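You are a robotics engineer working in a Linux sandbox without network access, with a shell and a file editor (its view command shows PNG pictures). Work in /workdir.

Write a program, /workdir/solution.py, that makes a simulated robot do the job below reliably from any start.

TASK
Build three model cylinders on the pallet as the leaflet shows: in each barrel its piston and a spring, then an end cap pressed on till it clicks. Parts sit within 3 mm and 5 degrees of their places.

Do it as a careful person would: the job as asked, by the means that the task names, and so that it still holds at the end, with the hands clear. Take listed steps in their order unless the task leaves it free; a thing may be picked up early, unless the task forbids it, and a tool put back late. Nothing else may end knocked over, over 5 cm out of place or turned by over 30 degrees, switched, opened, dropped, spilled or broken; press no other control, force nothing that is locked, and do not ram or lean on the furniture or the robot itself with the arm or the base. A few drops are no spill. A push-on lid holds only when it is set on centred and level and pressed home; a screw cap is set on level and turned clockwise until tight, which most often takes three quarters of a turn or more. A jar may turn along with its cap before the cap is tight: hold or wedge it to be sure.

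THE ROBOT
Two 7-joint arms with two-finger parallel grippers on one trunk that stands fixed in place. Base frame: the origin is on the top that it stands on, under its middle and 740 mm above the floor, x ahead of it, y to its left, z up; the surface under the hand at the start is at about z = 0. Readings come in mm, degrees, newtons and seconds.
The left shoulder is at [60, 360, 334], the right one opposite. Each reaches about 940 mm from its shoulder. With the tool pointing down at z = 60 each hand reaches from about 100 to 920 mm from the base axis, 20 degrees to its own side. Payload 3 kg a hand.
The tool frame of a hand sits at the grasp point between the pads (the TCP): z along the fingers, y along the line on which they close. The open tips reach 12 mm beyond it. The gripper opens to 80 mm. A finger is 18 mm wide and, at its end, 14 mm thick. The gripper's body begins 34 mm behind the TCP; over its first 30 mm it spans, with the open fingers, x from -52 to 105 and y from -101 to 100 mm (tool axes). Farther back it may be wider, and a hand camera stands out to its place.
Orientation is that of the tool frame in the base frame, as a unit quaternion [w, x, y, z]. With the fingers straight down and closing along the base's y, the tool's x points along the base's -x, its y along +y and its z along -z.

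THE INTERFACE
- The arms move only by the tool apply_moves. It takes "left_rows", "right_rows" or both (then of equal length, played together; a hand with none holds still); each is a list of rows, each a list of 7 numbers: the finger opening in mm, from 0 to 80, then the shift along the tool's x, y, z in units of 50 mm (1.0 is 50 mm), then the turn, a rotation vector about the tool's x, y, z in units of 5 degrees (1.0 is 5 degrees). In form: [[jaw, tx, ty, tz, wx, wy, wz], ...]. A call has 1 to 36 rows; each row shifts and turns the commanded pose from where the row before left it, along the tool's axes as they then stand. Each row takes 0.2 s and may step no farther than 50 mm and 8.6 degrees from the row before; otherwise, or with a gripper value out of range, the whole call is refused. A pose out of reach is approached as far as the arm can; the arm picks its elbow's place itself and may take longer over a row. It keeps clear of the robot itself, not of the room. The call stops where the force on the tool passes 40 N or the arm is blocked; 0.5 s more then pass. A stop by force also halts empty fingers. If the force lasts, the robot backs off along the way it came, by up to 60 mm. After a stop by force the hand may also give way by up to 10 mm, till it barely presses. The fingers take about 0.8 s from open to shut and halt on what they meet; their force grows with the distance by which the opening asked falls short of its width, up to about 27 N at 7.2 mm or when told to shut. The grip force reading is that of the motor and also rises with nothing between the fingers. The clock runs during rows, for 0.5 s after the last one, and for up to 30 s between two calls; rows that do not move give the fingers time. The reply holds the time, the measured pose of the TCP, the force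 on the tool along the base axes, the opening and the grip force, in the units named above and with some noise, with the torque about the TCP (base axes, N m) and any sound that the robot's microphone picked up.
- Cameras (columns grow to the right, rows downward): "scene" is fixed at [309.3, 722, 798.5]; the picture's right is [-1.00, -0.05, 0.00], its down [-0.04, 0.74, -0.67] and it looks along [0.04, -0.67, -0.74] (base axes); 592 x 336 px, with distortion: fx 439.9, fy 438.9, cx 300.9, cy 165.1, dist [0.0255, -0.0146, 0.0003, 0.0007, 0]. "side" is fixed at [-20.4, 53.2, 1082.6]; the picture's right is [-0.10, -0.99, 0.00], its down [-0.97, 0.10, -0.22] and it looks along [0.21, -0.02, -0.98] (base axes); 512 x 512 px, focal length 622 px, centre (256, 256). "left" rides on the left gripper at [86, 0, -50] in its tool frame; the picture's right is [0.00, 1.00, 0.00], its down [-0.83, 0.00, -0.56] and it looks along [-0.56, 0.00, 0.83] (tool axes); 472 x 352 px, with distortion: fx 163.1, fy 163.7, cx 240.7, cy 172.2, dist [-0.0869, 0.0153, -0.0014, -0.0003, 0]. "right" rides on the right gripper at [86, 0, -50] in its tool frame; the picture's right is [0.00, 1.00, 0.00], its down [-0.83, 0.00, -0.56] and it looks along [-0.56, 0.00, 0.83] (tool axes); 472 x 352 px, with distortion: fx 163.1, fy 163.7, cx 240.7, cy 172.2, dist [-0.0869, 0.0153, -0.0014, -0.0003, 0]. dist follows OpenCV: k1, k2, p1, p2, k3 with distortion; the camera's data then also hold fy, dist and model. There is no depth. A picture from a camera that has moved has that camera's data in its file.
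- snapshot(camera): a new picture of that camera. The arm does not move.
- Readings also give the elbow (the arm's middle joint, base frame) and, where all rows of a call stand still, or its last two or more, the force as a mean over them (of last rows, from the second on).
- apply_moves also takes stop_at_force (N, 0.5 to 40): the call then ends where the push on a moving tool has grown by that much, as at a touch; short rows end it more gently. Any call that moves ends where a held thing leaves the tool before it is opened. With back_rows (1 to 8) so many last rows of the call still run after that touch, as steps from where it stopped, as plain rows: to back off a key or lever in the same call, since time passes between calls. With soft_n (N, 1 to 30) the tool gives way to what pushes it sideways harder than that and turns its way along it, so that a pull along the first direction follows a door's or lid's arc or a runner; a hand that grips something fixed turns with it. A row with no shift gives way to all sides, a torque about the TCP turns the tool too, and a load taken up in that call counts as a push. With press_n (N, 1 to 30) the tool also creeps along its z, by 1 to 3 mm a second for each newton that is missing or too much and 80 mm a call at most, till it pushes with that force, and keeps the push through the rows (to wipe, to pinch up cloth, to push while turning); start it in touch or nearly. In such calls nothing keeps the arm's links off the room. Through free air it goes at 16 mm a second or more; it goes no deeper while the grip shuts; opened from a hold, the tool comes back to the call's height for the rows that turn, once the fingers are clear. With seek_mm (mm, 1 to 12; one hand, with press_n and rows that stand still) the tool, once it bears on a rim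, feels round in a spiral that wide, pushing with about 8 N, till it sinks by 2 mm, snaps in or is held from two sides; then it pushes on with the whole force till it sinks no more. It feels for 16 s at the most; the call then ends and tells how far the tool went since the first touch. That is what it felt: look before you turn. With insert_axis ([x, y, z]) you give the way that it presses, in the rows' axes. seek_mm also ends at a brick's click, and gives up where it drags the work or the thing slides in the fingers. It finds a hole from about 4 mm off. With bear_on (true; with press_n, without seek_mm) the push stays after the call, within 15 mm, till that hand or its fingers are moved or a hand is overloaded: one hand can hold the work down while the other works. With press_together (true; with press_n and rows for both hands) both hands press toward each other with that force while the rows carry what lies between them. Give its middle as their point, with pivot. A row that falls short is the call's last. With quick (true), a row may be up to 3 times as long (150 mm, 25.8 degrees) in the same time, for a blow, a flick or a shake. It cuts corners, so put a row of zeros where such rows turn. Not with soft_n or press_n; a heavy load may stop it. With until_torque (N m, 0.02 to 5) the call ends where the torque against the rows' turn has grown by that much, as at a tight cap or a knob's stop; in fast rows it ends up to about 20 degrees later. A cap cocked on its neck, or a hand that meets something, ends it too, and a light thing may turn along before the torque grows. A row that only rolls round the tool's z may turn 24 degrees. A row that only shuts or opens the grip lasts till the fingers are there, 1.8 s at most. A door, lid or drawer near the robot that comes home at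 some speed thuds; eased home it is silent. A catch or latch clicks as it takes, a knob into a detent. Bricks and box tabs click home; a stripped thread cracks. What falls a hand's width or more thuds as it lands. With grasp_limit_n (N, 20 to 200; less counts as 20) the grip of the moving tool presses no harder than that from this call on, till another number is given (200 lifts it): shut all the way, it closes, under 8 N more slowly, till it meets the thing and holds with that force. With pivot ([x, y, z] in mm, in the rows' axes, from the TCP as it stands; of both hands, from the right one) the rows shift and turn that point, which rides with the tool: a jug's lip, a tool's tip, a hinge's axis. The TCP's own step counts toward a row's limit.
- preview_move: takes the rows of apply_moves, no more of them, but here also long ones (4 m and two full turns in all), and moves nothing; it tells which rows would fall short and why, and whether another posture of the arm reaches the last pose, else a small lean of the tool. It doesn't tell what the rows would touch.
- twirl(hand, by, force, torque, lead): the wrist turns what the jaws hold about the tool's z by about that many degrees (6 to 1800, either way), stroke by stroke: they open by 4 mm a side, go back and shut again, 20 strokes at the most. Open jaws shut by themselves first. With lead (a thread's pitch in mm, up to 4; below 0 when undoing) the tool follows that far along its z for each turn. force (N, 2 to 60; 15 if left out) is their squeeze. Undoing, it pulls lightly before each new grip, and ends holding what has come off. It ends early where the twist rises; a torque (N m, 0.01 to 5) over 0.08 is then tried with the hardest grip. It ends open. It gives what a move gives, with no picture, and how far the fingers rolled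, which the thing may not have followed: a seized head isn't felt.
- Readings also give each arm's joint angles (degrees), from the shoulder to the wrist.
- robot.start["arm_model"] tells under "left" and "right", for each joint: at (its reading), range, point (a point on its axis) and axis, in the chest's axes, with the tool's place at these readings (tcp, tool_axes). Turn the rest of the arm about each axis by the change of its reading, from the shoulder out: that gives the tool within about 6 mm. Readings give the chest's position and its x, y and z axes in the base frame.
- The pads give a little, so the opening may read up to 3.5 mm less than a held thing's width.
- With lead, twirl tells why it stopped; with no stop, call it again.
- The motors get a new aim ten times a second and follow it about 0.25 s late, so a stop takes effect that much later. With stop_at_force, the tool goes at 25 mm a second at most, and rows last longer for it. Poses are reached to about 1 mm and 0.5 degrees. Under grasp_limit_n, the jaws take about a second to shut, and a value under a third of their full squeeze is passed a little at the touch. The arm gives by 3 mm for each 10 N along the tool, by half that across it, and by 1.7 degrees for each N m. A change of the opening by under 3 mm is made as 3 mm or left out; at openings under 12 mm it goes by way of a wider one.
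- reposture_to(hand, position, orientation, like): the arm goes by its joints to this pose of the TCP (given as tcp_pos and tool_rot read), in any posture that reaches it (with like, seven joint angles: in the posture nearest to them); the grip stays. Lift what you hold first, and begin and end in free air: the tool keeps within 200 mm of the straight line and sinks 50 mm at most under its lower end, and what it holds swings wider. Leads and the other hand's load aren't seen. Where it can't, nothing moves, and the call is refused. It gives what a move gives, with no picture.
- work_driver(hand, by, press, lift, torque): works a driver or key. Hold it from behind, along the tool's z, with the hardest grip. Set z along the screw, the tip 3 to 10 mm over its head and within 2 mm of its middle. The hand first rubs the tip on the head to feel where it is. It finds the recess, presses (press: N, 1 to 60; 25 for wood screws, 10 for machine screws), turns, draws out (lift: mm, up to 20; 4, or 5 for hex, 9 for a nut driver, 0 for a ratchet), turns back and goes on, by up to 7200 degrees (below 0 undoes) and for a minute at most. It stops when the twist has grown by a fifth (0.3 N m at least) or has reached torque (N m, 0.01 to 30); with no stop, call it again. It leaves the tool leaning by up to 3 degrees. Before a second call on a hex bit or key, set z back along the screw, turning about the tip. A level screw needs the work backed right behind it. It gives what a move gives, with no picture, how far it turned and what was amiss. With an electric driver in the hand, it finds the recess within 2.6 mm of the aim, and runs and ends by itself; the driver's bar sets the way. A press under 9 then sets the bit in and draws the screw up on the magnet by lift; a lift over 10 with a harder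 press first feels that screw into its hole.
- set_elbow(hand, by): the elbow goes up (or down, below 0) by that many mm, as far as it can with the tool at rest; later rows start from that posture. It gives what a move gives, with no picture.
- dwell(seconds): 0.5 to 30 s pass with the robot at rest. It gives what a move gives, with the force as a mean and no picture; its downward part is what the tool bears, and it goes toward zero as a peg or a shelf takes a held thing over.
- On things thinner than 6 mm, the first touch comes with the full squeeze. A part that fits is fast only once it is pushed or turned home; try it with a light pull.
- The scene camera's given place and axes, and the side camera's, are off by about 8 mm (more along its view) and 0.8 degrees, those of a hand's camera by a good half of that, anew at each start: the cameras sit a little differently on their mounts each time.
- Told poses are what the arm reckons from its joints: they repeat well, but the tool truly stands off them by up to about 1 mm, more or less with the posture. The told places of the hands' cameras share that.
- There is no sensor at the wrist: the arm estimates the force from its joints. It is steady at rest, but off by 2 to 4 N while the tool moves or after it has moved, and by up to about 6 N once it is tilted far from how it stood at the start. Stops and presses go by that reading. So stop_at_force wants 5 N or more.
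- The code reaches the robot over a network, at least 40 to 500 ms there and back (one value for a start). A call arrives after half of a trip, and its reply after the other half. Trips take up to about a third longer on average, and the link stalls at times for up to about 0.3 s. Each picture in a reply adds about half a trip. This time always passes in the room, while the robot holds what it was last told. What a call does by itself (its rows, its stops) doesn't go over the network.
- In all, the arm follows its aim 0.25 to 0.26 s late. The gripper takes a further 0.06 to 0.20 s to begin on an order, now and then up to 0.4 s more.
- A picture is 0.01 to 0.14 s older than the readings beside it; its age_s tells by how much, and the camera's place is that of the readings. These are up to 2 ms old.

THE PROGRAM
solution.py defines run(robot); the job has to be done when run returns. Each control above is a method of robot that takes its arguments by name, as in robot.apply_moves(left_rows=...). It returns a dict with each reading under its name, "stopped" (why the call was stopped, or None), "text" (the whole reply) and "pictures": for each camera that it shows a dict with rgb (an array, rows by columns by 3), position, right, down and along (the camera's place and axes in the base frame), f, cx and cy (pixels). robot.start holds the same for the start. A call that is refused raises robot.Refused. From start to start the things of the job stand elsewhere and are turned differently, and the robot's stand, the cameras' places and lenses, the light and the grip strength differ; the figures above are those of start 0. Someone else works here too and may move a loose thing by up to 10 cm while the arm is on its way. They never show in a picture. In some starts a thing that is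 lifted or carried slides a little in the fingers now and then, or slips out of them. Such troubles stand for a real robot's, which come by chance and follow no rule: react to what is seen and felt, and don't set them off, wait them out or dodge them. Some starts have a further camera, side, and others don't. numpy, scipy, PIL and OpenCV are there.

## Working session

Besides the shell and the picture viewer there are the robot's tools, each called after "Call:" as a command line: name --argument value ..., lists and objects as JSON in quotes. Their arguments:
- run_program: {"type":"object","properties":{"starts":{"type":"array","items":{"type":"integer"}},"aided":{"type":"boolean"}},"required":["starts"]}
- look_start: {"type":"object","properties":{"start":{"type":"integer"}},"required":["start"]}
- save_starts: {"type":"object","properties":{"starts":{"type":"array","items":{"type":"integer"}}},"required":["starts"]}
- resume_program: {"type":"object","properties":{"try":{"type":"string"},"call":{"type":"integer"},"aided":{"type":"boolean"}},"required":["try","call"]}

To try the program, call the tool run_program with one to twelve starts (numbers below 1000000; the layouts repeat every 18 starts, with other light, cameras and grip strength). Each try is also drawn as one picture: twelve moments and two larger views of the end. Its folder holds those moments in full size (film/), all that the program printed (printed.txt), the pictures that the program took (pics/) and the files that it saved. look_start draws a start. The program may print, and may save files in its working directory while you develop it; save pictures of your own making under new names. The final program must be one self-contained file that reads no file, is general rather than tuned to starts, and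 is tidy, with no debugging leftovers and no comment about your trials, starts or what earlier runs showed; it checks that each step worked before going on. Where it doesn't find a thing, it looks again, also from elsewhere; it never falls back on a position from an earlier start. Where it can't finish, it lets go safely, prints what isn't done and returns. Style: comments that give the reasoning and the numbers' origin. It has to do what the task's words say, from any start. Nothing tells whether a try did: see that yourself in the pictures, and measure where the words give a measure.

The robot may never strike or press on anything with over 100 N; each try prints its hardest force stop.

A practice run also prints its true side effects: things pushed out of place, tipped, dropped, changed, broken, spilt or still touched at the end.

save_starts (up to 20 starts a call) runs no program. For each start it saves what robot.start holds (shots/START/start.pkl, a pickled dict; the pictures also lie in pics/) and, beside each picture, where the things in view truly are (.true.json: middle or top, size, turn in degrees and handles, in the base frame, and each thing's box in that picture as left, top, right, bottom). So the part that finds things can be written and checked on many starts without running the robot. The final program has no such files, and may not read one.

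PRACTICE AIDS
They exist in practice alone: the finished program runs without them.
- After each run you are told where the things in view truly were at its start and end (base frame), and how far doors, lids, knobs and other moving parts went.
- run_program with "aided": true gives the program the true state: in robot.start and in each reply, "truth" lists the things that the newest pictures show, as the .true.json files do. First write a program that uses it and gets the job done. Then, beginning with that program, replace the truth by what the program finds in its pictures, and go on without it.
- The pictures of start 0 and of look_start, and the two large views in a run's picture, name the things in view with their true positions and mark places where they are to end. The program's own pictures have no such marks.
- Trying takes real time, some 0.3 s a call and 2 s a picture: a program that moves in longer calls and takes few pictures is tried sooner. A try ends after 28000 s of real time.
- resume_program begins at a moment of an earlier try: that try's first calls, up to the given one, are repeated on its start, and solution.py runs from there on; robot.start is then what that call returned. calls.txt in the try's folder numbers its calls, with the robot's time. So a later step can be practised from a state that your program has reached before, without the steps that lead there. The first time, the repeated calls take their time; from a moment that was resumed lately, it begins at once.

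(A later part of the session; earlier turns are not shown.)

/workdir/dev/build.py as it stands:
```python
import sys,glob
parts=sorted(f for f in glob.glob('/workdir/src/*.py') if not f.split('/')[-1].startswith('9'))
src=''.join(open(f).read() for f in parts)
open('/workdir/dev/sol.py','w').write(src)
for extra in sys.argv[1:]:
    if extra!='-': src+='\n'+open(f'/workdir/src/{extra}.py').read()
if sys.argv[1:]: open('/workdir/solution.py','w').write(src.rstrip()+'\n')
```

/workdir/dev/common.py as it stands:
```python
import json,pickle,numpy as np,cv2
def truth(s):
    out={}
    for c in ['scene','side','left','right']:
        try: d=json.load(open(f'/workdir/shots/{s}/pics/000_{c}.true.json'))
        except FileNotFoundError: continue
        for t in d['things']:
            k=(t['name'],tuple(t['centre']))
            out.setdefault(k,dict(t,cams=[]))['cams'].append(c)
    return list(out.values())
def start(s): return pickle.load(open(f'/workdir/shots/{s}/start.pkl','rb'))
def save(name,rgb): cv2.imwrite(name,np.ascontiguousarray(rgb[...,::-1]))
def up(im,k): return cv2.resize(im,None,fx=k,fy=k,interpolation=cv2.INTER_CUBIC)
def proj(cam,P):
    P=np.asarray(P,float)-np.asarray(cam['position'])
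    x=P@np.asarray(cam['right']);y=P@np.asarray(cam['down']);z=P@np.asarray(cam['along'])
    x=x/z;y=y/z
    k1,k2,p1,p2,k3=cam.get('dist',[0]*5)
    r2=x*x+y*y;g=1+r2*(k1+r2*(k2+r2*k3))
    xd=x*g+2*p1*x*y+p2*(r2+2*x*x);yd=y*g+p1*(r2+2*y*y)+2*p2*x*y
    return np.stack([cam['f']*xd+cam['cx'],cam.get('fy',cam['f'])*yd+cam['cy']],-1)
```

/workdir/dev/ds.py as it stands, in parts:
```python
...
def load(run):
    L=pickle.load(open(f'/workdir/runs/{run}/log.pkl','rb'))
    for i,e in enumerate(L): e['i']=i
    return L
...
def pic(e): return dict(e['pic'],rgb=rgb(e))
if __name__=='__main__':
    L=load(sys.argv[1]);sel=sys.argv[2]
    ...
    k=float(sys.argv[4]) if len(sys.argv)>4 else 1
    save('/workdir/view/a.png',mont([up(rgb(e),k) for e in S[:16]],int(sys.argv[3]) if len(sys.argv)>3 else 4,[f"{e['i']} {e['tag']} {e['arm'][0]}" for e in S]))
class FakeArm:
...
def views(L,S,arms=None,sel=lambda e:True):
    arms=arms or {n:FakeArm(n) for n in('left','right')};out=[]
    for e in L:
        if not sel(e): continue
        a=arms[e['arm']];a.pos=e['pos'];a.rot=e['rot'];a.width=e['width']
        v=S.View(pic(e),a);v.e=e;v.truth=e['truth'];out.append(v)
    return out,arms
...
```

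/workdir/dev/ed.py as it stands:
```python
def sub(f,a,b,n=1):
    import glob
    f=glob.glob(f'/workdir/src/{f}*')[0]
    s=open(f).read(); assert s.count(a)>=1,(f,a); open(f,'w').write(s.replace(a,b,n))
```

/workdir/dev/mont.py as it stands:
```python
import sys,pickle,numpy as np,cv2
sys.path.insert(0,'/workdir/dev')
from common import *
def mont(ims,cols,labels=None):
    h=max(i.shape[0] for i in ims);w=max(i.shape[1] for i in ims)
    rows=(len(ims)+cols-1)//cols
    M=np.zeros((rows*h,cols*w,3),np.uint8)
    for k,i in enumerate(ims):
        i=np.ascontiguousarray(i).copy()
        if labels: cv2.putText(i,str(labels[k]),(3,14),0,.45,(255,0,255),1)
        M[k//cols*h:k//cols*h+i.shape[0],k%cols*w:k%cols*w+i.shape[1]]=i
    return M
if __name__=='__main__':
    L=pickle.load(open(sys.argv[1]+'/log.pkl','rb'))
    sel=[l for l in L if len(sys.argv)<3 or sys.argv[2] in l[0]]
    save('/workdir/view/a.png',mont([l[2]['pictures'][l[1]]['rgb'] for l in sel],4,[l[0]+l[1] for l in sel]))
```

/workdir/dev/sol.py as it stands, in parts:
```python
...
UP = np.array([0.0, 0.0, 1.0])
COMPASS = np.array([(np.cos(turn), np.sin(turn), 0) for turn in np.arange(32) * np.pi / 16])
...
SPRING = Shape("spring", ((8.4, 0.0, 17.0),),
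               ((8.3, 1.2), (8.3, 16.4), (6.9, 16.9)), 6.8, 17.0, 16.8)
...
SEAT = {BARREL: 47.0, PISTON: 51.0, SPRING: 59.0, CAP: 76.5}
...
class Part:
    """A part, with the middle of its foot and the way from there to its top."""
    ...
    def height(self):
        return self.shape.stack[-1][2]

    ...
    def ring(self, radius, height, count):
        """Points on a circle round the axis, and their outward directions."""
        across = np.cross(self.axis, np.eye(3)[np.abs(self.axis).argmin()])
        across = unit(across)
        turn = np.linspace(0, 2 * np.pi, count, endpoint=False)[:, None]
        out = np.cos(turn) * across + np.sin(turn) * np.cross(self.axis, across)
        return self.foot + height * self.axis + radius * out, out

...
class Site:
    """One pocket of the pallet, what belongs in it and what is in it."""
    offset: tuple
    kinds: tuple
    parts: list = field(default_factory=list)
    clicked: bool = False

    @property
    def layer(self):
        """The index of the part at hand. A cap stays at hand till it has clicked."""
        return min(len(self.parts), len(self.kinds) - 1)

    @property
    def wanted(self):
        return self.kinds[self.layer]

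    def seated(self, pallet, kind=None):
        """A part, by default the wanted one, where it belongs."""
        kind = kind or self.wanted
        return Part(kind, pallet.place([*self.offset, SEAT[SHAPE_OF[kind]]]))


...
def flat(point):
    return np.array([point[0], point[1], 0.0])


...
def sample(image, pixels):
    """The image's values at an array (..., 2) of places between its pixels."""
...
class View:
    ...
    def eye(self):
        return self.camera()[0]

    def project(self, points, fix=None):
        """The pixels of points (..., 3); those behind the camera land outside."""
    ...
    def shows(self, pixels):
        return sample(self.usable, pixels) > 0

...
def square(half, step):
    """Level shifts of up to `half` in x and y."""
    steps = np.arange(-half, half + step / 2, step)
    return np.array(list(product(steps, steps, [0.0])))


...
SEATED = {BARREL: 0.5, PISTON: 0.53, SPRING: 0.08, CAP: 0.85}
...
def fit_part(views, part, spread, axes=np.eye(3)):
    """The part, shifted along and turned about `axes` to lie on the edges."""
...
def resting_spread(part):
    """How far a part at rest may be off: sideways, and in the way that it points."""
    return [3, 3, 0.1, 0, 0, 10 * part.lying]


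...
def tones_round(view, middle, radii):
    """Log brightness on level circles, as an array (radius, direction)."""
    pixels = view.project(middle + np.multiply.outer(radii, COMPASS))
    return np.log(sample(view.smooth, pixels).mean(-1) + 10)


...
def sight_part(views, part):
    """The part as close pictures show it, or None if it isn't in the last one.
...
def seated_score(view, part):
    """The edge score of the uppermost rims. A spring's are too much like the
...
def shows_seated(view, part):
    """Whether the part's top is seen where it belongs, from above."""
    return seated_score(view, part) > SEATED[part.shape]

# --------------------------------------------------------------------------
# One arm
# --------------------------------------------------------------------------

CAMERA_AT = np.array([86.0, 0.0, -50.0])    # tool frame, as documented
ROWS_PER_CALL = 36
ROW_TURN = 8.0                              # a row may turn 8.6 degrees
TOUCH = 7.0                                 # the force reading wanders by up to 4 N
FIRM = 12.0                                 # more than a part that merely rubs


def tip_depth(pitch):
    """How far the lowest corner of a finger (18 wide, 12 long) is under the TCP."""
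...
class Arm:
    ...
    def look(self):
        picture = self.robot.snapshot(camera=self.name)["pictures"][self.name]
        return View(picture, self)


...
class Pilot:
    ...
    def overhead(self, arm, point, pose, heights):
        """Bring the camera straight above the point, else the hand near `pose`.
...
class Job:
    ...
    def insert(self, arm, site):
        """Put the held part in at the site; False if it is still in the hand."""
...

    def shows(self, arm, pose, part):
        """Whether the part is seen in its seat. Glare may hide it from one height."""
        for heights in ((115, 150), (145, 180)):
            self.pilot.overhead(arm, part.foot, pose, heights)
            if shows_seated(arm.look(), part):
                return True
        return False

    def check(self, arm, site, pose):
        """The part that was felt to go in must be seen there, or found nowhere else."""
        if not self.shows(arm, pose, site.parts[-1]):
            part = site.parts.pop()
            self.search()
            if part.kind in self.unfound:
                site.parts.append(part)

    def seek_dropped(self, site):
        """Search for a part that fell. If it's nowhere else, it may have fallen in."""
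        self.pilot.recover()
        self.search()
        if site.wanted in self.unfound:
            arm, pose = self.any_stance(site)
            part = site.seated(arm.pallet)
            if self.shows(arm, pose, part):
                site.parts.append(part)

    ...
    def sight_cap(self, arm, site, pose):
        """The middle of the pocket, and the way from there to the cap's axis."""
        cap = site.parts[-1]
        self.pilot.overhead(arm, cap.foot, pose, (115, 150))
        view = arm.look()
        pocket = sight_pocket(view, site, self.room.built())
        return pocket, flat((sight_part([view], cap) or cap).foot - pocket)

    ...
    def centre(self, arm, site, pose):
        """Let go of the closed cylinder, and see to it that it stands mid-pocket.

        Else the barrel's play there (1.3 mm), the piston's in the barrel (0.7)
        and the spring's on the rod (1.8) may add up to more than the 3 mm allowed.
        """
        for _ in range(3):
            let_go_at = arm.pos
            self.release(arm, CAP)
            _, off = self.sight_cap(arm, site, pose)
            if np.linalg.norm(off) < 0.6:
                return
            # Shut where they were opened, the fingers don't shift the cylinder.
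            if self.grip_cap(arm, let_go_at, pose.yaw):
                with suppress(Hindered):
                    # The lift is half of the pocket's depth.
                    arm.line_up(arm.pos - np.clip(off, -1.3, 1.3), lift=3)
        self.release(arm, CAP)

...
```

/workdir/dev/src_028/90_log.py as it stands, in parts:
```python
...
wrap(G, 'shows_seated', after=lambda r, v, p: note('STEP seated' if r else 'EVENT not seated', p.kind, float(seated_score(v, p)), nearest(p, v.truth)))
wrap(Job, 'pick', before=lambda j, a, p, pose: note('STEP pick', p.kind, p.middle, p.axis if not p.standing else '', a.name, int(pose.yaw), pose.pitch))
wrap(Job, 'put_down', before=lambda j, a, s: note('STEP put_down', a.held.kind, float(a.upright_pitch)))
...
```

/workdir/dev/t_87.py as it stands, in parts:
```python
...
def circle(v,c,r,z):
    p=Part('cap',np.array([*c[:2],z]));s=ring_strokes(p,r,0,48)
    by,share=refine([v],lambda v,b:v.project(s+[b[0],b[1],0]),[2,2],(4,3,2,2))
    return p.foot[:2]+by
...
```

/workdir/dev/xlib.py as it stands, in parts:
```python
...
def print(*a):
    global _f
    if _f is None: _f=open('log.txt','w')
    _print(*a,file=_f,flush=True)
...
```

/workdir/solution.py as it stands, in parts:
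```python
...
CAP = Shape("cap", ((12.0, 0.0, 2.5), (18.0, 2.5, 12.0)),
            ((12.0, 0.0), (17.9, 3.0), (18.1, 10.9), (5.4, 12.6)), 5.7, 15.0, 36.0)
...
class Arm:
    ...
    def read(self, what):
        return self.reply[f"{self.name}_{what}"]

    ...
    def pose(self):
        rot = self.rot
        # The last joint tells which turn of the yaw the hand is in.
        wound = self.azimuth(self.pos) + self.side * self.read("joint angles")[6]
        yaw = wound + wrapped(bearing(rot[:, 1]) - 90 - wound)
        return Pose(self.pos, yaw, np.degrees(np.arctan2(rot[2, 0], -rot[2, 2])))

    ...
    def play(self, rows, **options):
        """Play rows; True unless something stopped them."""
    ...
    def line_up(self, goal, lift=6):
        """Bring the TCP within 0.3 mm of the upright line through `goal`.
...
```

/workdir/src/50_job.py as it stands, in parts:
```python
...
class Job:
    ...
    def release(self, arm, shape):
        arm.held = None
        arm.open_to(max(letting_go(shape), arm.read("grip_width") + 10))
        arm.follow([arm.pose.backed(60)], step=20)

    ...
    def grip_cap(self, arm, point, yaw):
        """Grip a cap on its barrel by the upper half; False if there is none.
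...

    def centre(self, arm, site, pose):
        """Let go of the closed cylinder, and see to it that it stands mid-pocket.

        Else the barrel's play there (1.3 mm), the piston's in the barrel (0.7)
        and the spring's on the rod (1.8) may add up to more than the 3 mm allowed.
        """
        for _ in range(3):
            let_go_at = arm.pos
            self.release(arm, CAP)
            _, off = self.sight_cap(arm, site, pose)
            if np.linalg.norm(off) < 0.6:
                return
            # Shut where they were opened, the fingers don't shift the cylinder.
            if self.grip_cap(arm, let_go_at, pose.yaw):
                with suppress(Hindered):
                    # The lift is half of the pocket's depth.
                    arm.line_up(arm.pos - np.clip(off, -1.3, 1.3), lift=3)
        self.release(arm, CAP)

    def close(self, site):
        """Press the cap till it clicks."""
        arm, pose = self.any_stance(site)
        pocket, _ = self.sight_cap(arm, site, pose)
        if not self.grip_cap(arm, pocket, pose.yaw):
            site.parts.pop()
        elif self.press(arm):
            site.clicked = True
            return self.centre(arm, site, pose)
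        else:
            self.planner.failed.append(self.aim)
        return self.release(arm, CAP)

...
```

```bash
cd /workdir && cat > dev/t_ecc2.py <<'EOF'
import sys,pickle
sys.path.insert(0,'/workdir/dev')
from ds import *
import sol as S
from sol import *
D=pickle.load(open('/workdir/dev/ecc.pkl','rb'))
def ridge(v,c,r0,w,f):
    shifts=square(3,0.25);pts=flat(c)+75.4*UP+shifts[:,None,None]+np.multiply.outer([r0-w,r0,r0+w],COMPASS)
    t=np.log(sample(v.smooth,v.project(pts)).mean(-1)+10)
    return flat(c)+shifts[f(t).argmax()]
F={'clip':lambda t:np.clip(t[:,1]-np.maximum(t[:,0],t[:,2]),0,None).mean(1),
   'sqrt':lambda t:np.sqrt(np.clip(t[:,1]-np.maximum(t[:,0],t[:,2]),0,None)).mean(1),
   'raw':lambda t:(t[:,1]-np.maximum(t[:,0],t[:,2])).mean(1)}
R={};T=[];E=[];K=[]
for o in D:
    e=o['e']
    if o['now']['barrel'] is None or not o['last'] or o['last']['barrel'] is None: continue
    (v,),arms=views([e],S);arms[e['arm']].lens_fix=e['fix']
    kind,foot=e['site'][1][0];b=sight_part([v],Part(kind,foot.copy()))
    if b is None: print('no barrel',o['run']);continue
    T.append((o['now']['spring']-o['now']['barrel'])[:2]);E.append((o['last']['spring']-o['last']['barrel'])[:2]);K.append(kind)
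    sp=Part('spring',flat(b.foot)+59*UP)
    R.setdefault('fit',[]).append((fit_part([v],sp,resting_spread(sp)).foot-b.foot)[:2])
    for n,f in F.items():
        for r0,w in((7.6,0.75),(7.6,1.1),(7.8,0.9)):
            R.setdefault(f'{n} {r0} {w}',[]).append((ridge(v,b.foot,r0,w,f)-b.foot)[:2])
T=np.array(T);E=np.array(E);K=np.array(K);print(len(T),'truth rms',T.std(),E.std())
for n,r in R.items():
    r=np.array(r);d=r-T
    print(f'{n:14s} rms {np.sqrt((d**2).mean()):.2f} end {np.sqrt(((r-E)**2).mean()):.2f} worst {np.sort(np.linalg.norm(d,axis=1))[-3:]} own {r.std():.2f} max {np.linalg.norm(r,axis=1).max():.1f}',[round(float(np.sqrt((d[K==k]**2).mean())),2) for k in sorted(set(K))])
EOF
python3 dev/t_ecc2.py
```

```text
Traceback (most recent call last):
  File "/workdir/dev/t_ecc2.py", line 19, in <module>
    kind,foot=e['site'][1][0];b=sight_part([v],Part(kind,foot.copy()))
              ~~~~~~~~~^^^
TypeError: 'NoneType' object is not subscriptable
```

```bash
cd /workdir && sed -i "s/kind,foot=e\['site'\]\[1\]\[0\];/kind=[k for k in o['kinds'] if 'barrel' in k][0].replace(' cylinder','');foot=flat(e['part'][1])+47*UP;/" dev/t_ecc2.py && python3 dev/t_ecc2.py
```

```text
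159 truth rms 0.7332980023205234 0.7830188679245282
fit            rms 0.69 end 0.75 worst [2.19 2.24 2.32] own 0.40 max 1.1 [0.71, 0.63, 0.72]
clip 7.6 0.75  rms 0.56 end 0.71 worst [2.85 3.29 3.34] own 0.75 max 2.8 [0.64, 0.45, 0.56]
clip 7.6 1.1   rms 0.55 end 0.70 worst [2.75 2.85 3.09] own 0.76 max 2.8 [0.61, 0.45, 0.57]
clip 7.8 0.9   rms 0.56 end 0.70 worst [2.61 2.7  4.12] own 0.69 max 3.2 [0.66, 0.44, 0.55]
sqrt 7.6 0.75  rms 0.57 end 0.72 worst [2.92 3.34 3.54] own 0.75 max 2.8 [0.65, 0.47, 0.57]
sqrt 7.6 1.1   rms 0.60 end 0.73 worst [2.92 3.01 3.09] own 0.80 max 3.0 [0.63, 0.5, 0.66]
sqrt 7.8 0.9   rms 0.55 end 0.70 worst [2.8  3.26 3.51] own 0.69 max 2.5 [0.65, 0.43, 0.55]
raw 7.6 0.75   rms 0.78 end 0.80 worst [3.91 4.24 5.06] own 0.89 max 4.2 [1.0, 0.56, 0.72]
raw 7.6 1.1    rms 0.80 end 0.89 worst [3.91 4.07 4.24] own 0.95 max 4.2 [1.07, 0.56, 0.66]
raw 7.8 0.9    rms 0.80 end 0.83 worst [4.24 5.   5.06] own 0.86 max 4.2 [1.05, 0.48, 0.78]
```

```bash
cd /workdir && cat > dev/t_ecc3.py <<'EOF'
import sys,pickle
sys.path.insert(0,'/workdir/dev')
from ds import *
import sol as S
from sol import *
from mont import mont
from common import save
D=pickle.load(open('/workdir/dev/ecc.pkl','rb'));C=[]
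for o in D:
    e=o['e']
    if o['now']['barrel'] is None or not o['last'] or o['last']['barrel'] is None: continue
    (v,),arms=views([e],S);arms[e['arm']].lens_fix=e['fix']
    kind=[k for k in o['kinds'] if 'barrel' in k][0].replace(' cylinder','');b=sight_part([v],Part(kind,flat(e['part'][1])+47*UP))
    C.append((v,b,(o['now']['spring']-o['now']['barrel'])[:2],(o['last']['spring']-o['last']['barrel'])[:2],o))
def ridge(v,c,r0=7.6,w=1.1):
    shifts=square(3,0.25);pts=flat(c)+75.4*UP+shifts[:,None,None]+np.multiply.outer([r0-w,r0,r0+w],COMPASS)
    t=np.log(sample(v.smooth,v.project(pts)).mean(-1)+10)
    return shifts[np.clip(t[:,1]-np.maximum(t[:,0],t[:,2]),0,None).mean(1).argmax()][:2]
def show(est,n=12):
    err=np.array([np.linalg.norm(r-c[2]) for r,c in zip(est,C)]);ims=[];L=[]
    for i in np.argsort(-err)[:n]:
        v,b,t,_,o=C[i];g=np.arange(-16,16,32/220);P=flat(b.foot)+75.4*UP+np.stack(np.meshgrid(g,-g,0),-1)[:,:,0]
        im=np.clip((sample(v.rgb,v.project(P))/255)**0.7*255,0,255).astype(np.uint8)
        for q,col in((est[i],(255,0,255)),(t,(0,255,0))):
            for d in COMPASS[::2,:2]: p=(q+7.6*d)*220/32;cv2.circle(im,(int(110+p[0]),int(110-p[1])),1,col,-1)
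        ims.append(im);L.append(f'{err[i]:.1f} z{int(v.eye[2])}')
    save('/workdir/view/a.png',mont(ims,6,L))
if __name__=='__main__': show([ridge(v,b.foot) for v,b,*_ in C])
EOF
python3 dev/t_ecc3.py
```

```text
(no output)
```

View /workdir/view/a.png

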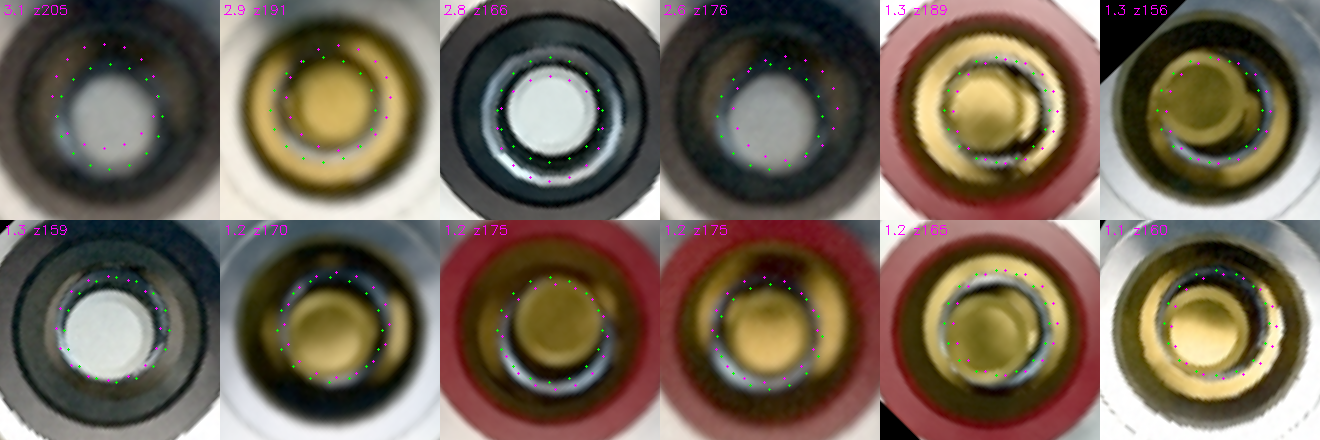

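```bash
cd /workdir && cat > dev/t_ecc4.py <<'EOF'
from t_ecc3 import *
T=np.array([c[2] for c in C]);E=np.array([c[3] for c in C]);shifts=square(2.5,0.25);n2=(shifts**2).sum(1)
for ch,name in((slice(0,3),'mean'),(slice(2,3),'blue')):
  for r0,w in((7.6,0.75),(7.6,1.1)):
    SC=[]
    for v,b,*_ in C:
        pts=flat(b.foot)+75.4*UP+shifts[:,None,None]+np.multiply.outer([r0-w,r0,r0+w],COMPASS)
        t=np.log(sample(v.smooth,v.project(pts))[...,ch].mean(-1)+10)
        SC.append(np.clip(t[:,1]-np.maximum(t[:,0],t[:,2]),0,None).mean(1))
    SC=np.array(SC)
    for lam in(0,0.003,0.006,0.01):
        r=shifts[(SC-lam*n2).argmax(1)][:,:2];d=r-T
        print(name,w,lam,f'rms {np.sqrt((d**2).mean()):.2f} end {np.sqrt(((r-E)**2).mean()):.2f}',np.sort(np.linalg.norm(d,axis=1))[-4:],'own %.2f'%r.std(),'peak',np.percentile(SC.max(1),[2,10,50]),'left after half',np.sort(np.linalg.norm(E-r/2,axis=1))[-4:])
print('uncompensated',np.sort(np.linalg.norm(E,axis=1))[-8:])
EOF
cd dev && python3 t_ecc4.py
```

```text
mean 0.75 0 rms 0.55 end 0.70 [2.55 2.85 3.29 3.34] own 0.74 peak [0.06 0.1  0.2 ] left after half [2.07 2.47 2.53 3.34]
mean 0.75 0.003 rms 0.49 end 0.65 [1.27 1.27 2.55 2.85] own 0.72 peak [0.06 0.1  0.2 ] left after half [1.86 1.88 2.07 3.34]
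mean 0.75 0.006 rms 0.48 end 0.64 [1.27 1.27 2.51 2.55] own 0.70 peak [0.06 0.1  0.2 ] left after half [1.86 1.88 2.07 3.34]
mean 0.75 0.01 rms 0.46 end 0.58 [1.25 1.25 1.27 2.15] own 0.67 peak [0.06 0.1  0.2 ] left after half [1.86 1.88 2.07 2.63]
mean 1.1 0 rms 0.54 end 0.69 [2.57 2.61 2.85 3.09] own 0.76 peak [0.09 0.17 0.34] left after half [1.91 2.07 2.43 3.31]
mean 1.1 0.003 rms 0.53 end 0.68 [2.5  2.61 2.61 2.85] own 0.75 peak [0.09 0.17 0.34] left after half [1.91 2.07 2.23 3.31]
mean 1.1 0.006 rms 0.51 end 0.67 [1.27 2.02 2.61 2.85] own 0.72 peak [0.09 0.17 0.34] left after half [1.88 1.91 2.07 3.31]
mean 1.1 0.01 rms 0.51 end 0.67 [1.27 2.02 2.61 2.85] own 0.72 peak [0.09 0.17 0.34] left after half [1.88 1.91 2.07 3.31]
blue 0.75 0 rms 0.52 end 0.65 [1.25 2.55 2.85 3.51] own 0.71 peak [0.08 0.13 0.25] left after half [1.88 2.07 2.52 3.34]
blue 0.75 0.003 rms 0.50 end 0.63 [1.25 2.55 2.75 2.85] own 0.70 peak [0.08 0.13 0.25] left after half [1.88 1.88 2.07 3.34]
blue 0.75 0.006 rms 0.47 end 0.59 [1.25 1.25 2.15 2.75] own 0.68 peak [0.08 0.13 0.25] left after half [1.88 1.88 2.07 2.63]
blue 0.75 0.01 rms 0.45 end 0.58 [1.12 1.25 1.25 2.15] own 0.67 peak [0.08 0.13 0.25] left after half [1.86 1.88 2.07 2.63]
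blue 1.1 0 rms 0.54 end 0.69 [2.61 2.69 2.85 3.51] own 0.73 peak [0.13 0.2  0.48] left after half [2.07 2.3  2.52 3.31]
blue 1.1 0.003 rms 0.49 end 0.64 [1.25 1.25 2.61 2.85] own 0.71 peak [0.13 0.2  0.48] left after half [1.88 1.91 2.07 3.31]
blue 1.1 0.006 rms 0.49 end 0.64 [1.25 1.25 2.61 2.85] own 0.71 peak [0.13 0.2  0.48] left after half [1.88 1.91 2.07 3.31]
blue 1.1 0.01 rms 0.49 end 0.63 [1.25 1.25 2.61 2.85] own 0.70 peak [0.13 0.2  0.48] left after half [1.88 1.91 2.07 3.31]
uncompensated [2.   2.   2.   2.24 2.24 2.24 2.24 2.24]
```

```bash
cd /workdir && cat > /tmp/e2.py <<'EOF'
import sys
sys.path.insert(0,'dev')
from ed import sub
sub('00','''    parts: list = field(default_factory=list)
    clicked: bool = False
''','''    parts: list = field(default_factory=list)
    spring_off: np.ndarray = field(default_factory=lambda: np.zeros(3))    # the barrel's axis
    clicked: bool = False
''')
sub('20','''    return seated_score(view, part) > SEATED[part.shape]
''','''    return seated_score(view, part) > SEATED[part.shape]


def spring_offset(view, barrel):
    """The way from the barrel's axis to the spring's, whose top coil shows as a bright ring."""
    top = flat((sight_part([view], barrel) or barrel).foot) + (SEAT[SPRING] + 16.4) * UP

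    def merit(shift):
        inside, coil, outside = tones_round(view, top + shift, np.array([6.85, 7.6, 8.35]))
        # A clear ring scores 0.1 or more. A fainter one must not draw the result far out.
        return np.maximum(coil - np.maximum(inside, outside), 0).mean() - 0.01 * shift @ shift

    return max(square(2.5, 0.25), key=merit)
''')
sub('50','''    def shows(self, arm, pose, part):
        """Whether the part is seen in its seat. Glare may hide it from one height."""
        for heights in ((115, 150), (145, 180)):
            self.pilot.overhead(arm, part.foot, pose, heights)
            if shows_seated(arm.look(), part):
                return True
''','''    def shows(self, arm, site, pose, part):
        """Whether the part is seen in its seat. Glare may hide it from one height."""
        for heights in ((115, 150), (145, 180)):
            self.pilot.overhead(arm, part.foot, pose, heights)
            view = arm.look()
            if shows_seated(view, part):
                if part.shape is SPRING:
                    site.spring_off = spring_offset(view, site.parts[0])
                return True
''')
sub('50','self.shows(arm, pose, site.parts[-1])','self.shows(arm, site, pose, site.parts[-1])')
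sub('50','if self.shows(arm, pose, part):','if self.shows(arm, site, pose, part):')
sub('50','''        """Let go of the closed cylinder, and see to it that it stands mid-pocket.

        Else the barrel's play there (1.3 mm), the piston's in the barrel (0.7)
        and the spring's on the rod (1.8) may add up to more than the 3 mm allowed.
        """''','''        """Let go of the closed cylinder, and see to it that its parts stand mid-pocket.

        Else the barrel's play there (1.3 mm), the piston's in the barrel (0.7)
        and the spring's on the rod (1.8) may add up to more than the 3 mm allowed.
        """''')
sub('50','''            _, off = self.sight_cap(arm, site, pose)
''','''            # The barrel takes up two fifths of the spring's offset: 1 mm at most.
            off = self.sight_cap(arm, site, pose)[1] + 0.4 * site.spring_off
''')
EOF
python3 /tmp/e2.py && sed -i "s|^wrap(Job, 'pick'|wrap(G, 'spring_offset', after=lambda r, v, b: note('STEP spring off', r[:2].tolist(), 'true', [(t['name'][-3:], t['centre'][:2]) for t in v.truth or [] if np.linalg.norm(t['centre'][:2] - b.foot[:2]) < 6]))\nwrap(Job, 'pick'|" src/90_log.py && sed -i 's|    spring_off: np.ndarray = field(default_factory=lambda: np.zeros(3))    # the barrel.s axis|    spring_off: np.ndarray = field(default_factory=np.zeros(3).copy)    # from the barrel'"'"'s axis|' src/00_head.py && grep -n spring_off src/*.py | cut -c1-140 && python3 dev/build.py 90_log && awk 'length>100' dev/sol.py && cd dev && python3 - <<'EOF'
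from t_ecc3 import *
import time
t=time.time();r=np.array([spring_offset(v,b)[:2] for v,b,*_ in C]);T=np.array([c[2] for c in C])
print((time.time()-t)/len(C),np.sqrt(((r-T)**2).mean()),[C[i][4]['run'] for i in np.argsort(-np.linalg.norm(r-T,axis=1))[:2]])
EOF
```

```text
src/00_head.py:149:    spring_off: np.ndarray = field(default_factory=np.zeros(3).copy)    # from the barrel's axis
src/20_vision.py:728:def spring_offset(view, barrel):
src/50_job.py:317:                    site.spring_off = spring_offset(view, site.parts[0])
src/50_job.py:391:            off = self.sight_cap(arm, site, pose)[1] + 0.4 * site.spring_off
src/90_log.py:71:wrap(G, 'spring_offset', after=lambda r, v, b: note('STEP spring off', r[:2].tolist(), 'true', [(t['name'][-3:], t['centre'
0.08855870984635263 0.4590117905886199 ['020_start30', '021_start34']
```

Call:
run_program --starts '[66,87,97]' --aided true

```text
start 66: the program ran to its end; ended at 736 s after 531 calls; force stops 0; side effects: none; picture: runs/038_start66/film.png
truly, at the start (base frame, mm): red cylinder barrel middle [174.0, 140.0, 16.0], turned 30.0 degrees; brass rod piston middle [155.0, 25.0, 22.0], turned -100.0 degrees; return spring middle [333.0, 143.0, 9.0], turned 56.0 degrees; black cylinder barrel middle [396.0, -102.0, 16.0], turned -24.0 degrees; nylon rod piston middle [383.0, -373.0, 22.0], turned -172.0 degrees; return spring middle [244.0, 217.0, 9.0], turned 98.0 degrees; silver cylinder barrel middle [396.0, -225.0, 16.0], turned 22.0 degrees; brass rod piston middle [461.0, -248.0, 22.0], turned 70.0 degrees; return spring middle [334.0, -224.0, 9.0], turned -38.0 degrees; cylinder end cap middle [162.0, 222.0, 6.0], turned 120.0 degrees; cylinder end cap middle [318.0, 401.0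, 6.0], turned 111.0 degrees; cylinder end cap middle [116.0, -83.0, 6.0], turned 160.0 degrees; leaflet middle [580.0, 40.0, 133.0], turned -96.0 degrees
truly, at the end (base frame, mm): red cylinder barrel middle [261.0, 32.0, 63.0], turned 1.0 degrees; brass rod piston middle [320.0, -73.0, 73.0], turned -119.0 degrees; return spring middle [319.0, -72.0, 68.0], turned 97.0 degrees; black cylinder barrel middle [261.0, -73.0, 63.0], turned 29.0 degrees; nylon rod piston middle [262.0, -73.0, 73.0], turned -125.0 degrees; return spring middle [261.0, 33.0, 68.0], turned 132.0 degrees; silver cylinder barrel middle [320.0, -73.0, 63.0], turned 34.0 degrees; brass rod piston middle [261.0, 33.0, 73.0], turned 107.0 degrees; return spring middle [262.0, -74.0, 68.0], turned -31.0 degrees; cylinder end cap middle [261.0, -73.0, 83.0], turned 45.0 degrees; cylinder end cap middle [320.0, -73.0, 83.0], turned 64.0 degrees; cylinder end cap middle [261.0, 32.0, 83.0], turned 116.0 degrees

start 87: the program ran to its end; ended at 1236 s after 823 calls; force stops 0; side effects: none; picture: runs/038_start87/film.png
truly, at the start (base frame, mm): red cylinder barrel middle [192.0, 231.0, 16.0], turned 47.0 degrees; brass rod piston middle [148.0, 5.0, 22.0], turned 60.0 degrees; return spring middle [207.0, 99.0, 9.0], turned 114.0 degrees; black cylinder barrel middle [184.0, -256.0, 16.0], turned 127.0 degrees; nylon rod piston middle [382.0, -171.0, 22.0], turned 127.0 degrees; return spring middle [219.0, 425.0, 9.0], turned -168.0 degrees; silver cylinder barrel middle [345.0, -240.0, 16.0], turned 177.0 degrees; brass rod piston middle [235.0, -183.0, 22.0], turned 160.0 degrees; return spring middle [349.0, -331.0, 9.0], turned 126.0 degrees; cylinder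 end cap middle [212.0, 159.0, 6.0], turned -4.0 degrees; cylinder end cap middle [383.0, 398.0, 6.0], turned -85.0 degrees; cylinder end cap middle [280.0, -452.0, 6.0], turned 178.0 degrees; leaflet middle [588.0, -62.0, 133.0], turned -87.0 degrees
truly, at the end (base frame, mm): red cylinder barrel middle [261.0, 33.0, 63.0], turned -8.0 degrees; brass rod piston middle [318.0, -73.0, 73.0], turned -58.0 degrees; return spring middle [261.0, -74.0, 68.0], turned -169.0 degrees; black cylinder barrel middle [261.0, -73.0, 63.0], turned -138.0 degrees; nylon rod piston middle [260.0, -73.0, 73.0], turned 113.0 degrees; return spring middle [318.0, -73.0, 68.0], turned 14.0 degrees; silver cylinder barrel middle [318.0, -73.0, 63.0], turned 140.0 degrees; brass rod piston middle [261.0, 33.0, 73.0], turned 176.0 degrees; return spring middle [261.0, 34.0, 68.0], turned 131.0 degrees; cylinder end cap middle [261.0, 33.0, 83.0], turned -19.0 degrees; cylinder end cap middle [261.0, -73.0, 83.0], turned -114.0 degrees; cylinder end cap middle [318.0, -73.0, 83.0], turned -139.0 degrees

start 97: the program ran to its end; ended at 906 s after 696 calls; force stops 0; side effects: none; picture: runs/038_start97/film.png
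truly, at the start (base frame, mm): red cylinder barrel middle [409.0, 241.0, 16.0], turned 136.0 degrees; brass rod piston middle [262.0, 223.0, 22.0], turned -61.0 degrees; return spring middle [326.0, 181.0, 9.0], turned 93.0 degrees; black cylinder barrel middle [249.0, -335.0, 16.0], turned 57.0 degrees; nylon rod piston middle [254.0, -264.0, 22.0], turned 116.0 degrees; return spring middle [330.0, 319.0, 9.0], turned 10.0 degrees; silver cylinder barrel middle [186.0, -45.0, 16.0], turned 91.0 degrees; brass rod piston middle [196.0, -112.0, 22.0], turned -116.0 degrees; return spring middle [288.0, -167.0, 9.0], turned -169.0 degrees; cylinder end cap middle [216.0, 298.0, 6.0], turned 137.0 degrees; cylinder end cap middle [211.0, 371.0, 6.0], turned -70.0 degrees; cylinder end cap middle [399.0, -290.0, 6.0], turned -29.0 degrees; leaflet middle [606.0, -28.0, 133.0], turned -75.0 degrees; build pallet middle [290.0, 30.0, 30.0], turned -90.0 degrees
truly, at the end (base frame, mm): red cylinder barrel middle [260.0, 84.0, 63.0], turned 102.0 degrees; brass rod piston middle [319.0, -22.0, 73.0], turned -79.0 degrees; return spring middle [319.0, -22.0, 68.0], turned 125.0 degrees; black cylinder barrel middle [261.0, -23.0, 63.0], turned 52.0 degrees; nylon rod piston middle [261.0, -23.0, 73.0], turned 131.0 degrees; return spring middle [261.0, 84.0, 68.0], turned 6.0 degrees; silver cylinder barrel middle [319.0, -22.0, 63.0], turned 35.0 degrees; brass rod piston middle [261.0, 85.0, 73.0], turned -90.0 degrees; return spring middle [261.0, -23.0, 68.0], turned -163.0 degrees; cylinder end cap middle [261.0, -23.0, 83.0], turned 12.0 degrees; cylinder end cap middle [319.0, -22.0, 83.0], turned 167.0 degrees; cylinder end cap middle [260.0, 84.0, 83.0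], turned -33.0 degrees
```

```bash
cd /workdir && for s in 66 87 97; do echo == $s; grep -E 'spring off|cap off|EVENT' runs/038_start$s/log.txt | sed 's/STEP //; s/\.0\b//g' | cut -c1-175; done; echo; a=$(grep -n 'cap off' runs/038_start66/log.txt | sed -n 3p | cut -d: -f1); sed -n "$a,+16p" runs/038_start66/log.txt | grep apply | cut -c1-150
```

```text
== 66
[315] spring off [0.25, 0.5] true [('rel', [261, 33]), ('ing', [261, 34]), ('ton', [261, 34])]
[344] spring off [-0.75, -0.75] true [('rel', [262, -73]), ('ton', [262, -73]), ('ing', [261, -73])]
[371] spring off [-1, 0] true [('ton', [320, -73]), ('ing', [319, -72]), ('rel', [320, -73])]
[399] cap off [0.72, -0.13] true [('rel', [0, 0]), ('ing', [0, 1]), ('ton', [0, 1]), ('cap', [0, 0])]
[413] cap off [0.29, -0.77] true [('rel', [0, -1]), ('ing', [0, 0]), ('ton', [0, 0]), ('cap', [0, -1])]
[427] cap off [-0.78, -0.15] true [('rel', [-1, 0]), ('ing', [-1, 0]), ('ton', [-1, 0]), ('cap', [-1, 0])]
[441] cap off [0.14, -0.66] true [('rel', [0, -1]), ('ing', [0, 0]), ('ton', [0, 0]), ('cap', [0, -1])]
[476] cap off [0.33, 0.18] true [('rel', [1, 1]), ('ton', [1, 1]), ('ing', [1, 0]), ('cap', [1, 0])]
[488] cap off [0.17, -0.01] true [('rel', [0, 0]), ('ton', [1, 0]), ('ing', [1, -1]), ('cap', [0, 0])]
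[516] cap off [0.26, 0.26] true [('ton', [1, 0]), ('ing', [0, 1]), ('rel', [1, 0]), ('cap', [1, 1])]
[528] cap off [0.48, -0.28] true [('ton', [1, 0]), ('ing', [0, 1]), ('rel', [1, 0]), ('cap', [1, 0])]
== 87
[191] EVENT stopped in row 3 (left hand): the held thing left the tool; the commanded pose is now the  []
[191] EVENT lost silver barrel
[191] EVENT recover
[281] EVENT reposture
[373] EVENT unseen silver barrel [ 441.1 -393.1   15.8] err [52.1 12.9 -0.2] tilt 0
[598] spring off [-0.5, 0.5] true [('rel', [261, 32]), ('ton', [261, 32]), ('ing', [260, 33])]
[626] spring off [1, -0.25] true [('ing', [261, -73]), ('rel', [260, -73]), ('ton', [260, -73])]
[650] spring off [1, -0.25] true [('ton', [320, -72]), ('ing', [320, -73]), ('rel', [319, -73])]
[678] cap off [0.32, -0.78] true [('rel', [0, -1]), ('ton', [0, -1]), ('ing', [0, 0]), ('cap', [0, -1])]
[693] cap off [-0.12, 0.38] true [('rel', [0, 1]), ('ton', [0, 0]), ('ing', [-1, 1]), ('cap', [0, 1])]
[709] cap off [-0.79, 0.59] true [('rel', [-1, 1]), ('ton', [-1, 1]), ('ing', [-2, 2]), ('cap', [-1, 1])]
[721] cap off [0.47, -0.39] true [('rel', [0, 0]), ('ton', [0, 0]), ('ing', [0, 1]), ('cap', [0, 0])]
[753] cap off [-0.63, 0.13] true [('ing', [0, -1]), ('rel', [-1, 0]), ('ton', [-1, 0]), ('cap', [-1, 0])]
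[768] cap off [-0.19, -0.22] true [('ing', [0, -1]), ('rel', [0, 0]), ('ton', [-1, 0]), ('cap', [0, 0])]
[791] EVENT missed cap [319.9 -74.6  90.6]
[805] cap off [-0.81, 0.55] true [('ton', [-1, 0]), ('ing', [-1, 0]), ('rel', [-1, 0]), ('cap', [-1, 0])]
[820] cap off [-0.96, -0.05] true [('ton', [-1, 0]), ('ing', [-1, 0]), ('rel', [-1, 0]), ('cap', [-1, 0])]
== 97
[312] spring off [1.25, -1] true [('rel', [260, 83]), ('ing', [262, 82]), ('ton', [261, 83])]
[341] spring off [-0.25, 0.5] true [('rel', [261, -23]), ('ton', [260, -23]), ('ing', [261, -23])]
[370] spring off [0, -0.5] true [('ton', [319, -23]), ('ing', [319, -23]), ('rel', [319, -23])]
[402] cap off [-0.28, 0.87] true [('rel', [0, 1]), ('ing', [1, 1]), ('ton', [0, 1]), ('cap', [0, 1])]
[416] cap off [-0.27, 0.91] true [('rel', [-1, 1]), ('ing', [0, 1]), ('ton', [0, 2]), ('cap', [-1, 1])]
[435] EVENT stopped in row 11 (right hand): the held thing left the tool; the commanded pose is now th ['heard: thud']
[435] EVENT lost cap
[435] EVENT recover
[548] cap off [-1.13, -0.3] true [('rel', [0, 0]), ('ton', [-1, 0]), ('ing', [0, 0]), ('cap', [0, 0])]
[558] cap off [0.34, -0.38] true [('rel', [0, 0]), ('ton', [0, 0]), ('ing', [0, 0]), ('cap', [0, 0])]
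[650] cap off [0.36, 0.53] true [('ton', [0, 0]), ('ing', [0, 0]), ('rel', [0, 1]), ('cap', [0, 1])]
[664] cap off [0.59, -0.62] true [('ton', [1, 0]), ('ing', [1, -1]), ('rel', [1, 0]), ('cap', [1, 0])]
[679] cap off [0.9, -0.02] true [('ton', [1, 0]), ('ing', [1, 0]), ('rel', [1, 1]), ('cap', [1, 1])]
[693] cap off [-0.16, 0.69] true [('ton', [0, 1]), ('ing', [0, 1]), ('rel', [0, 1]), ('cap', [0, 1])]

[429]    apply l 4 [260.6, 32.0, 96.6] F [-1.6, 0.0, -0.8] w 46.4 q [28, 4, 28, 159, -6, 17, 18] t 590.1  
[430]    apply l 4 [260.5, 33.4, 97.3] F [-2.8, 0.5, -2.3] w 46.4 q [28, 3, 29, 159, -6, 17, 18] t 591.8  
[431]    apply l 3 [260.5, 32.8, 97.1] F [-1.7, -0.1, -3.0] w 46.4 q [28, 3, 29, 159, -6, 17, 18] t 593.3  
[432]    apply l 1 [260.5, 32.8, 97.1] F [-1.8, -0.1, -2.9] w 34.3 q [28, 3, 29, 159, -6, 17, 18] t 595.2  
[433]    apply l 3 [260.6, 32.8, 97.1] F [-2.8, 1.0, -1.5] w 34.3 q [27, 3, 29, 159, -6, 17, 18] t 596.6  
[434]    apply l 3 [261.6, 32.1, 97.2] F [-1.1, 0.9, -1.1] w 34.3 q [27, 3, 29, 159, -6, 17, 18] t 598.0  
[435]    apply l 3 [261.0, 33.7, 97.3] F [-0.3, -0.2, 1.2] w 34.3 q [27, 3, 29, 159, -6, 17, 18] t 599.4  
[436]    apply l 3 [261.4, 32.3, 97.3] F [0.5, -0.1, -0.8] w 34.3 q [27, 3, 29, 159, -6, 17, 18] t 600.9 stopped in row 3 (left hand): the force on th
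[437]    apply l 1 [261.4, 32.3, 97.2] F [0.6, -0.2, -1.3] w 46.4 q [27, 3, 29, 159, -6, 17, 18] t 602.1  
[438]    apply l 3 [261.0, 32.9, 157.2] F [-0.6, -0.1, -1.5] w 46.4 q [30, -9, 30, 159, 9, 29, 6] t 603.5  
[440]    apply l 3 [323.4, -27.3, 114.3] F [-1.5, -0.7, 0.4] w 46.4 q [26, 11, 27, 143, -12, 26, 20] t 605.2  
[443]    apply l 18 [440.7, 359.2, 370.0] F [-1.3, -1.4, -0.8] w 46.4 q [-1, -31, 1, 143, 1, 67, -1] t 611.9  
```

```bash
cd /workdir && cat > /tmp/e3.py <<'EOF'
import sys,re
sys.path.insert(0,'dev')
from ed import sub
s=open('src/50_job.py').read()
old=s[s.index('    def centre(self'):s.index('    def close(self')]
sub('50',old,'''    def centre(self, arm, site, pose):
        """Let go of the closed cylinder, and see to it that its spring stands mid-pocket.

        Else the barrel's play there (1.3 mm), the piston's in the barrel (0.7)
        and the spring's on the rod (1.8) may add up to more than the 3 mm allowed.
        """
        for _ in range(4):
            let_go_at = arm.pos
            self.release(arm, CAP)
            _, off = self.sight_cap(arm, site, pose)
            # This is known to 0.5 mm, so 1.3 leaves three times that to spare.
            if np.linalg.norm(off + site.spring_off) < 1.3:
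                return
            # Shut where they were opened, the fingers don't shift the cylinder.
            if self.grip_cap(arm, let_go_at, pose.yaw):
                # The barrel takes up two fifths of the spring's offset, which is within its play.
                shift = np.clip(off + 0.4 * site.spring_off, -1.3, 1.3)
                with suppress(Hindered):
                    # The lift is half of the pocket's depth.
                    arm.line_up(arm.pos - shift, lift=3)
        self.release(arm, CAP)

''')
EOF
python3 /tmp/e3.py && python3 dev/build.py - && awk 'length>100' solution.py; python3 -m py_compile solution.py && tail -12 solution.py && grep -c "practice only" solution.py
```

```text
            if not site.clicked:
                print(f"Not done: the cylinder with the {site.kinds[0]},",
                      f"from its {site.wanted} on.")


def run(robot):
    job = Job(robot)
    try:
        job.build()
    except Trouble as trouble:
        print(f"Stopping: {trouble}.")
    job.finish()
0
```

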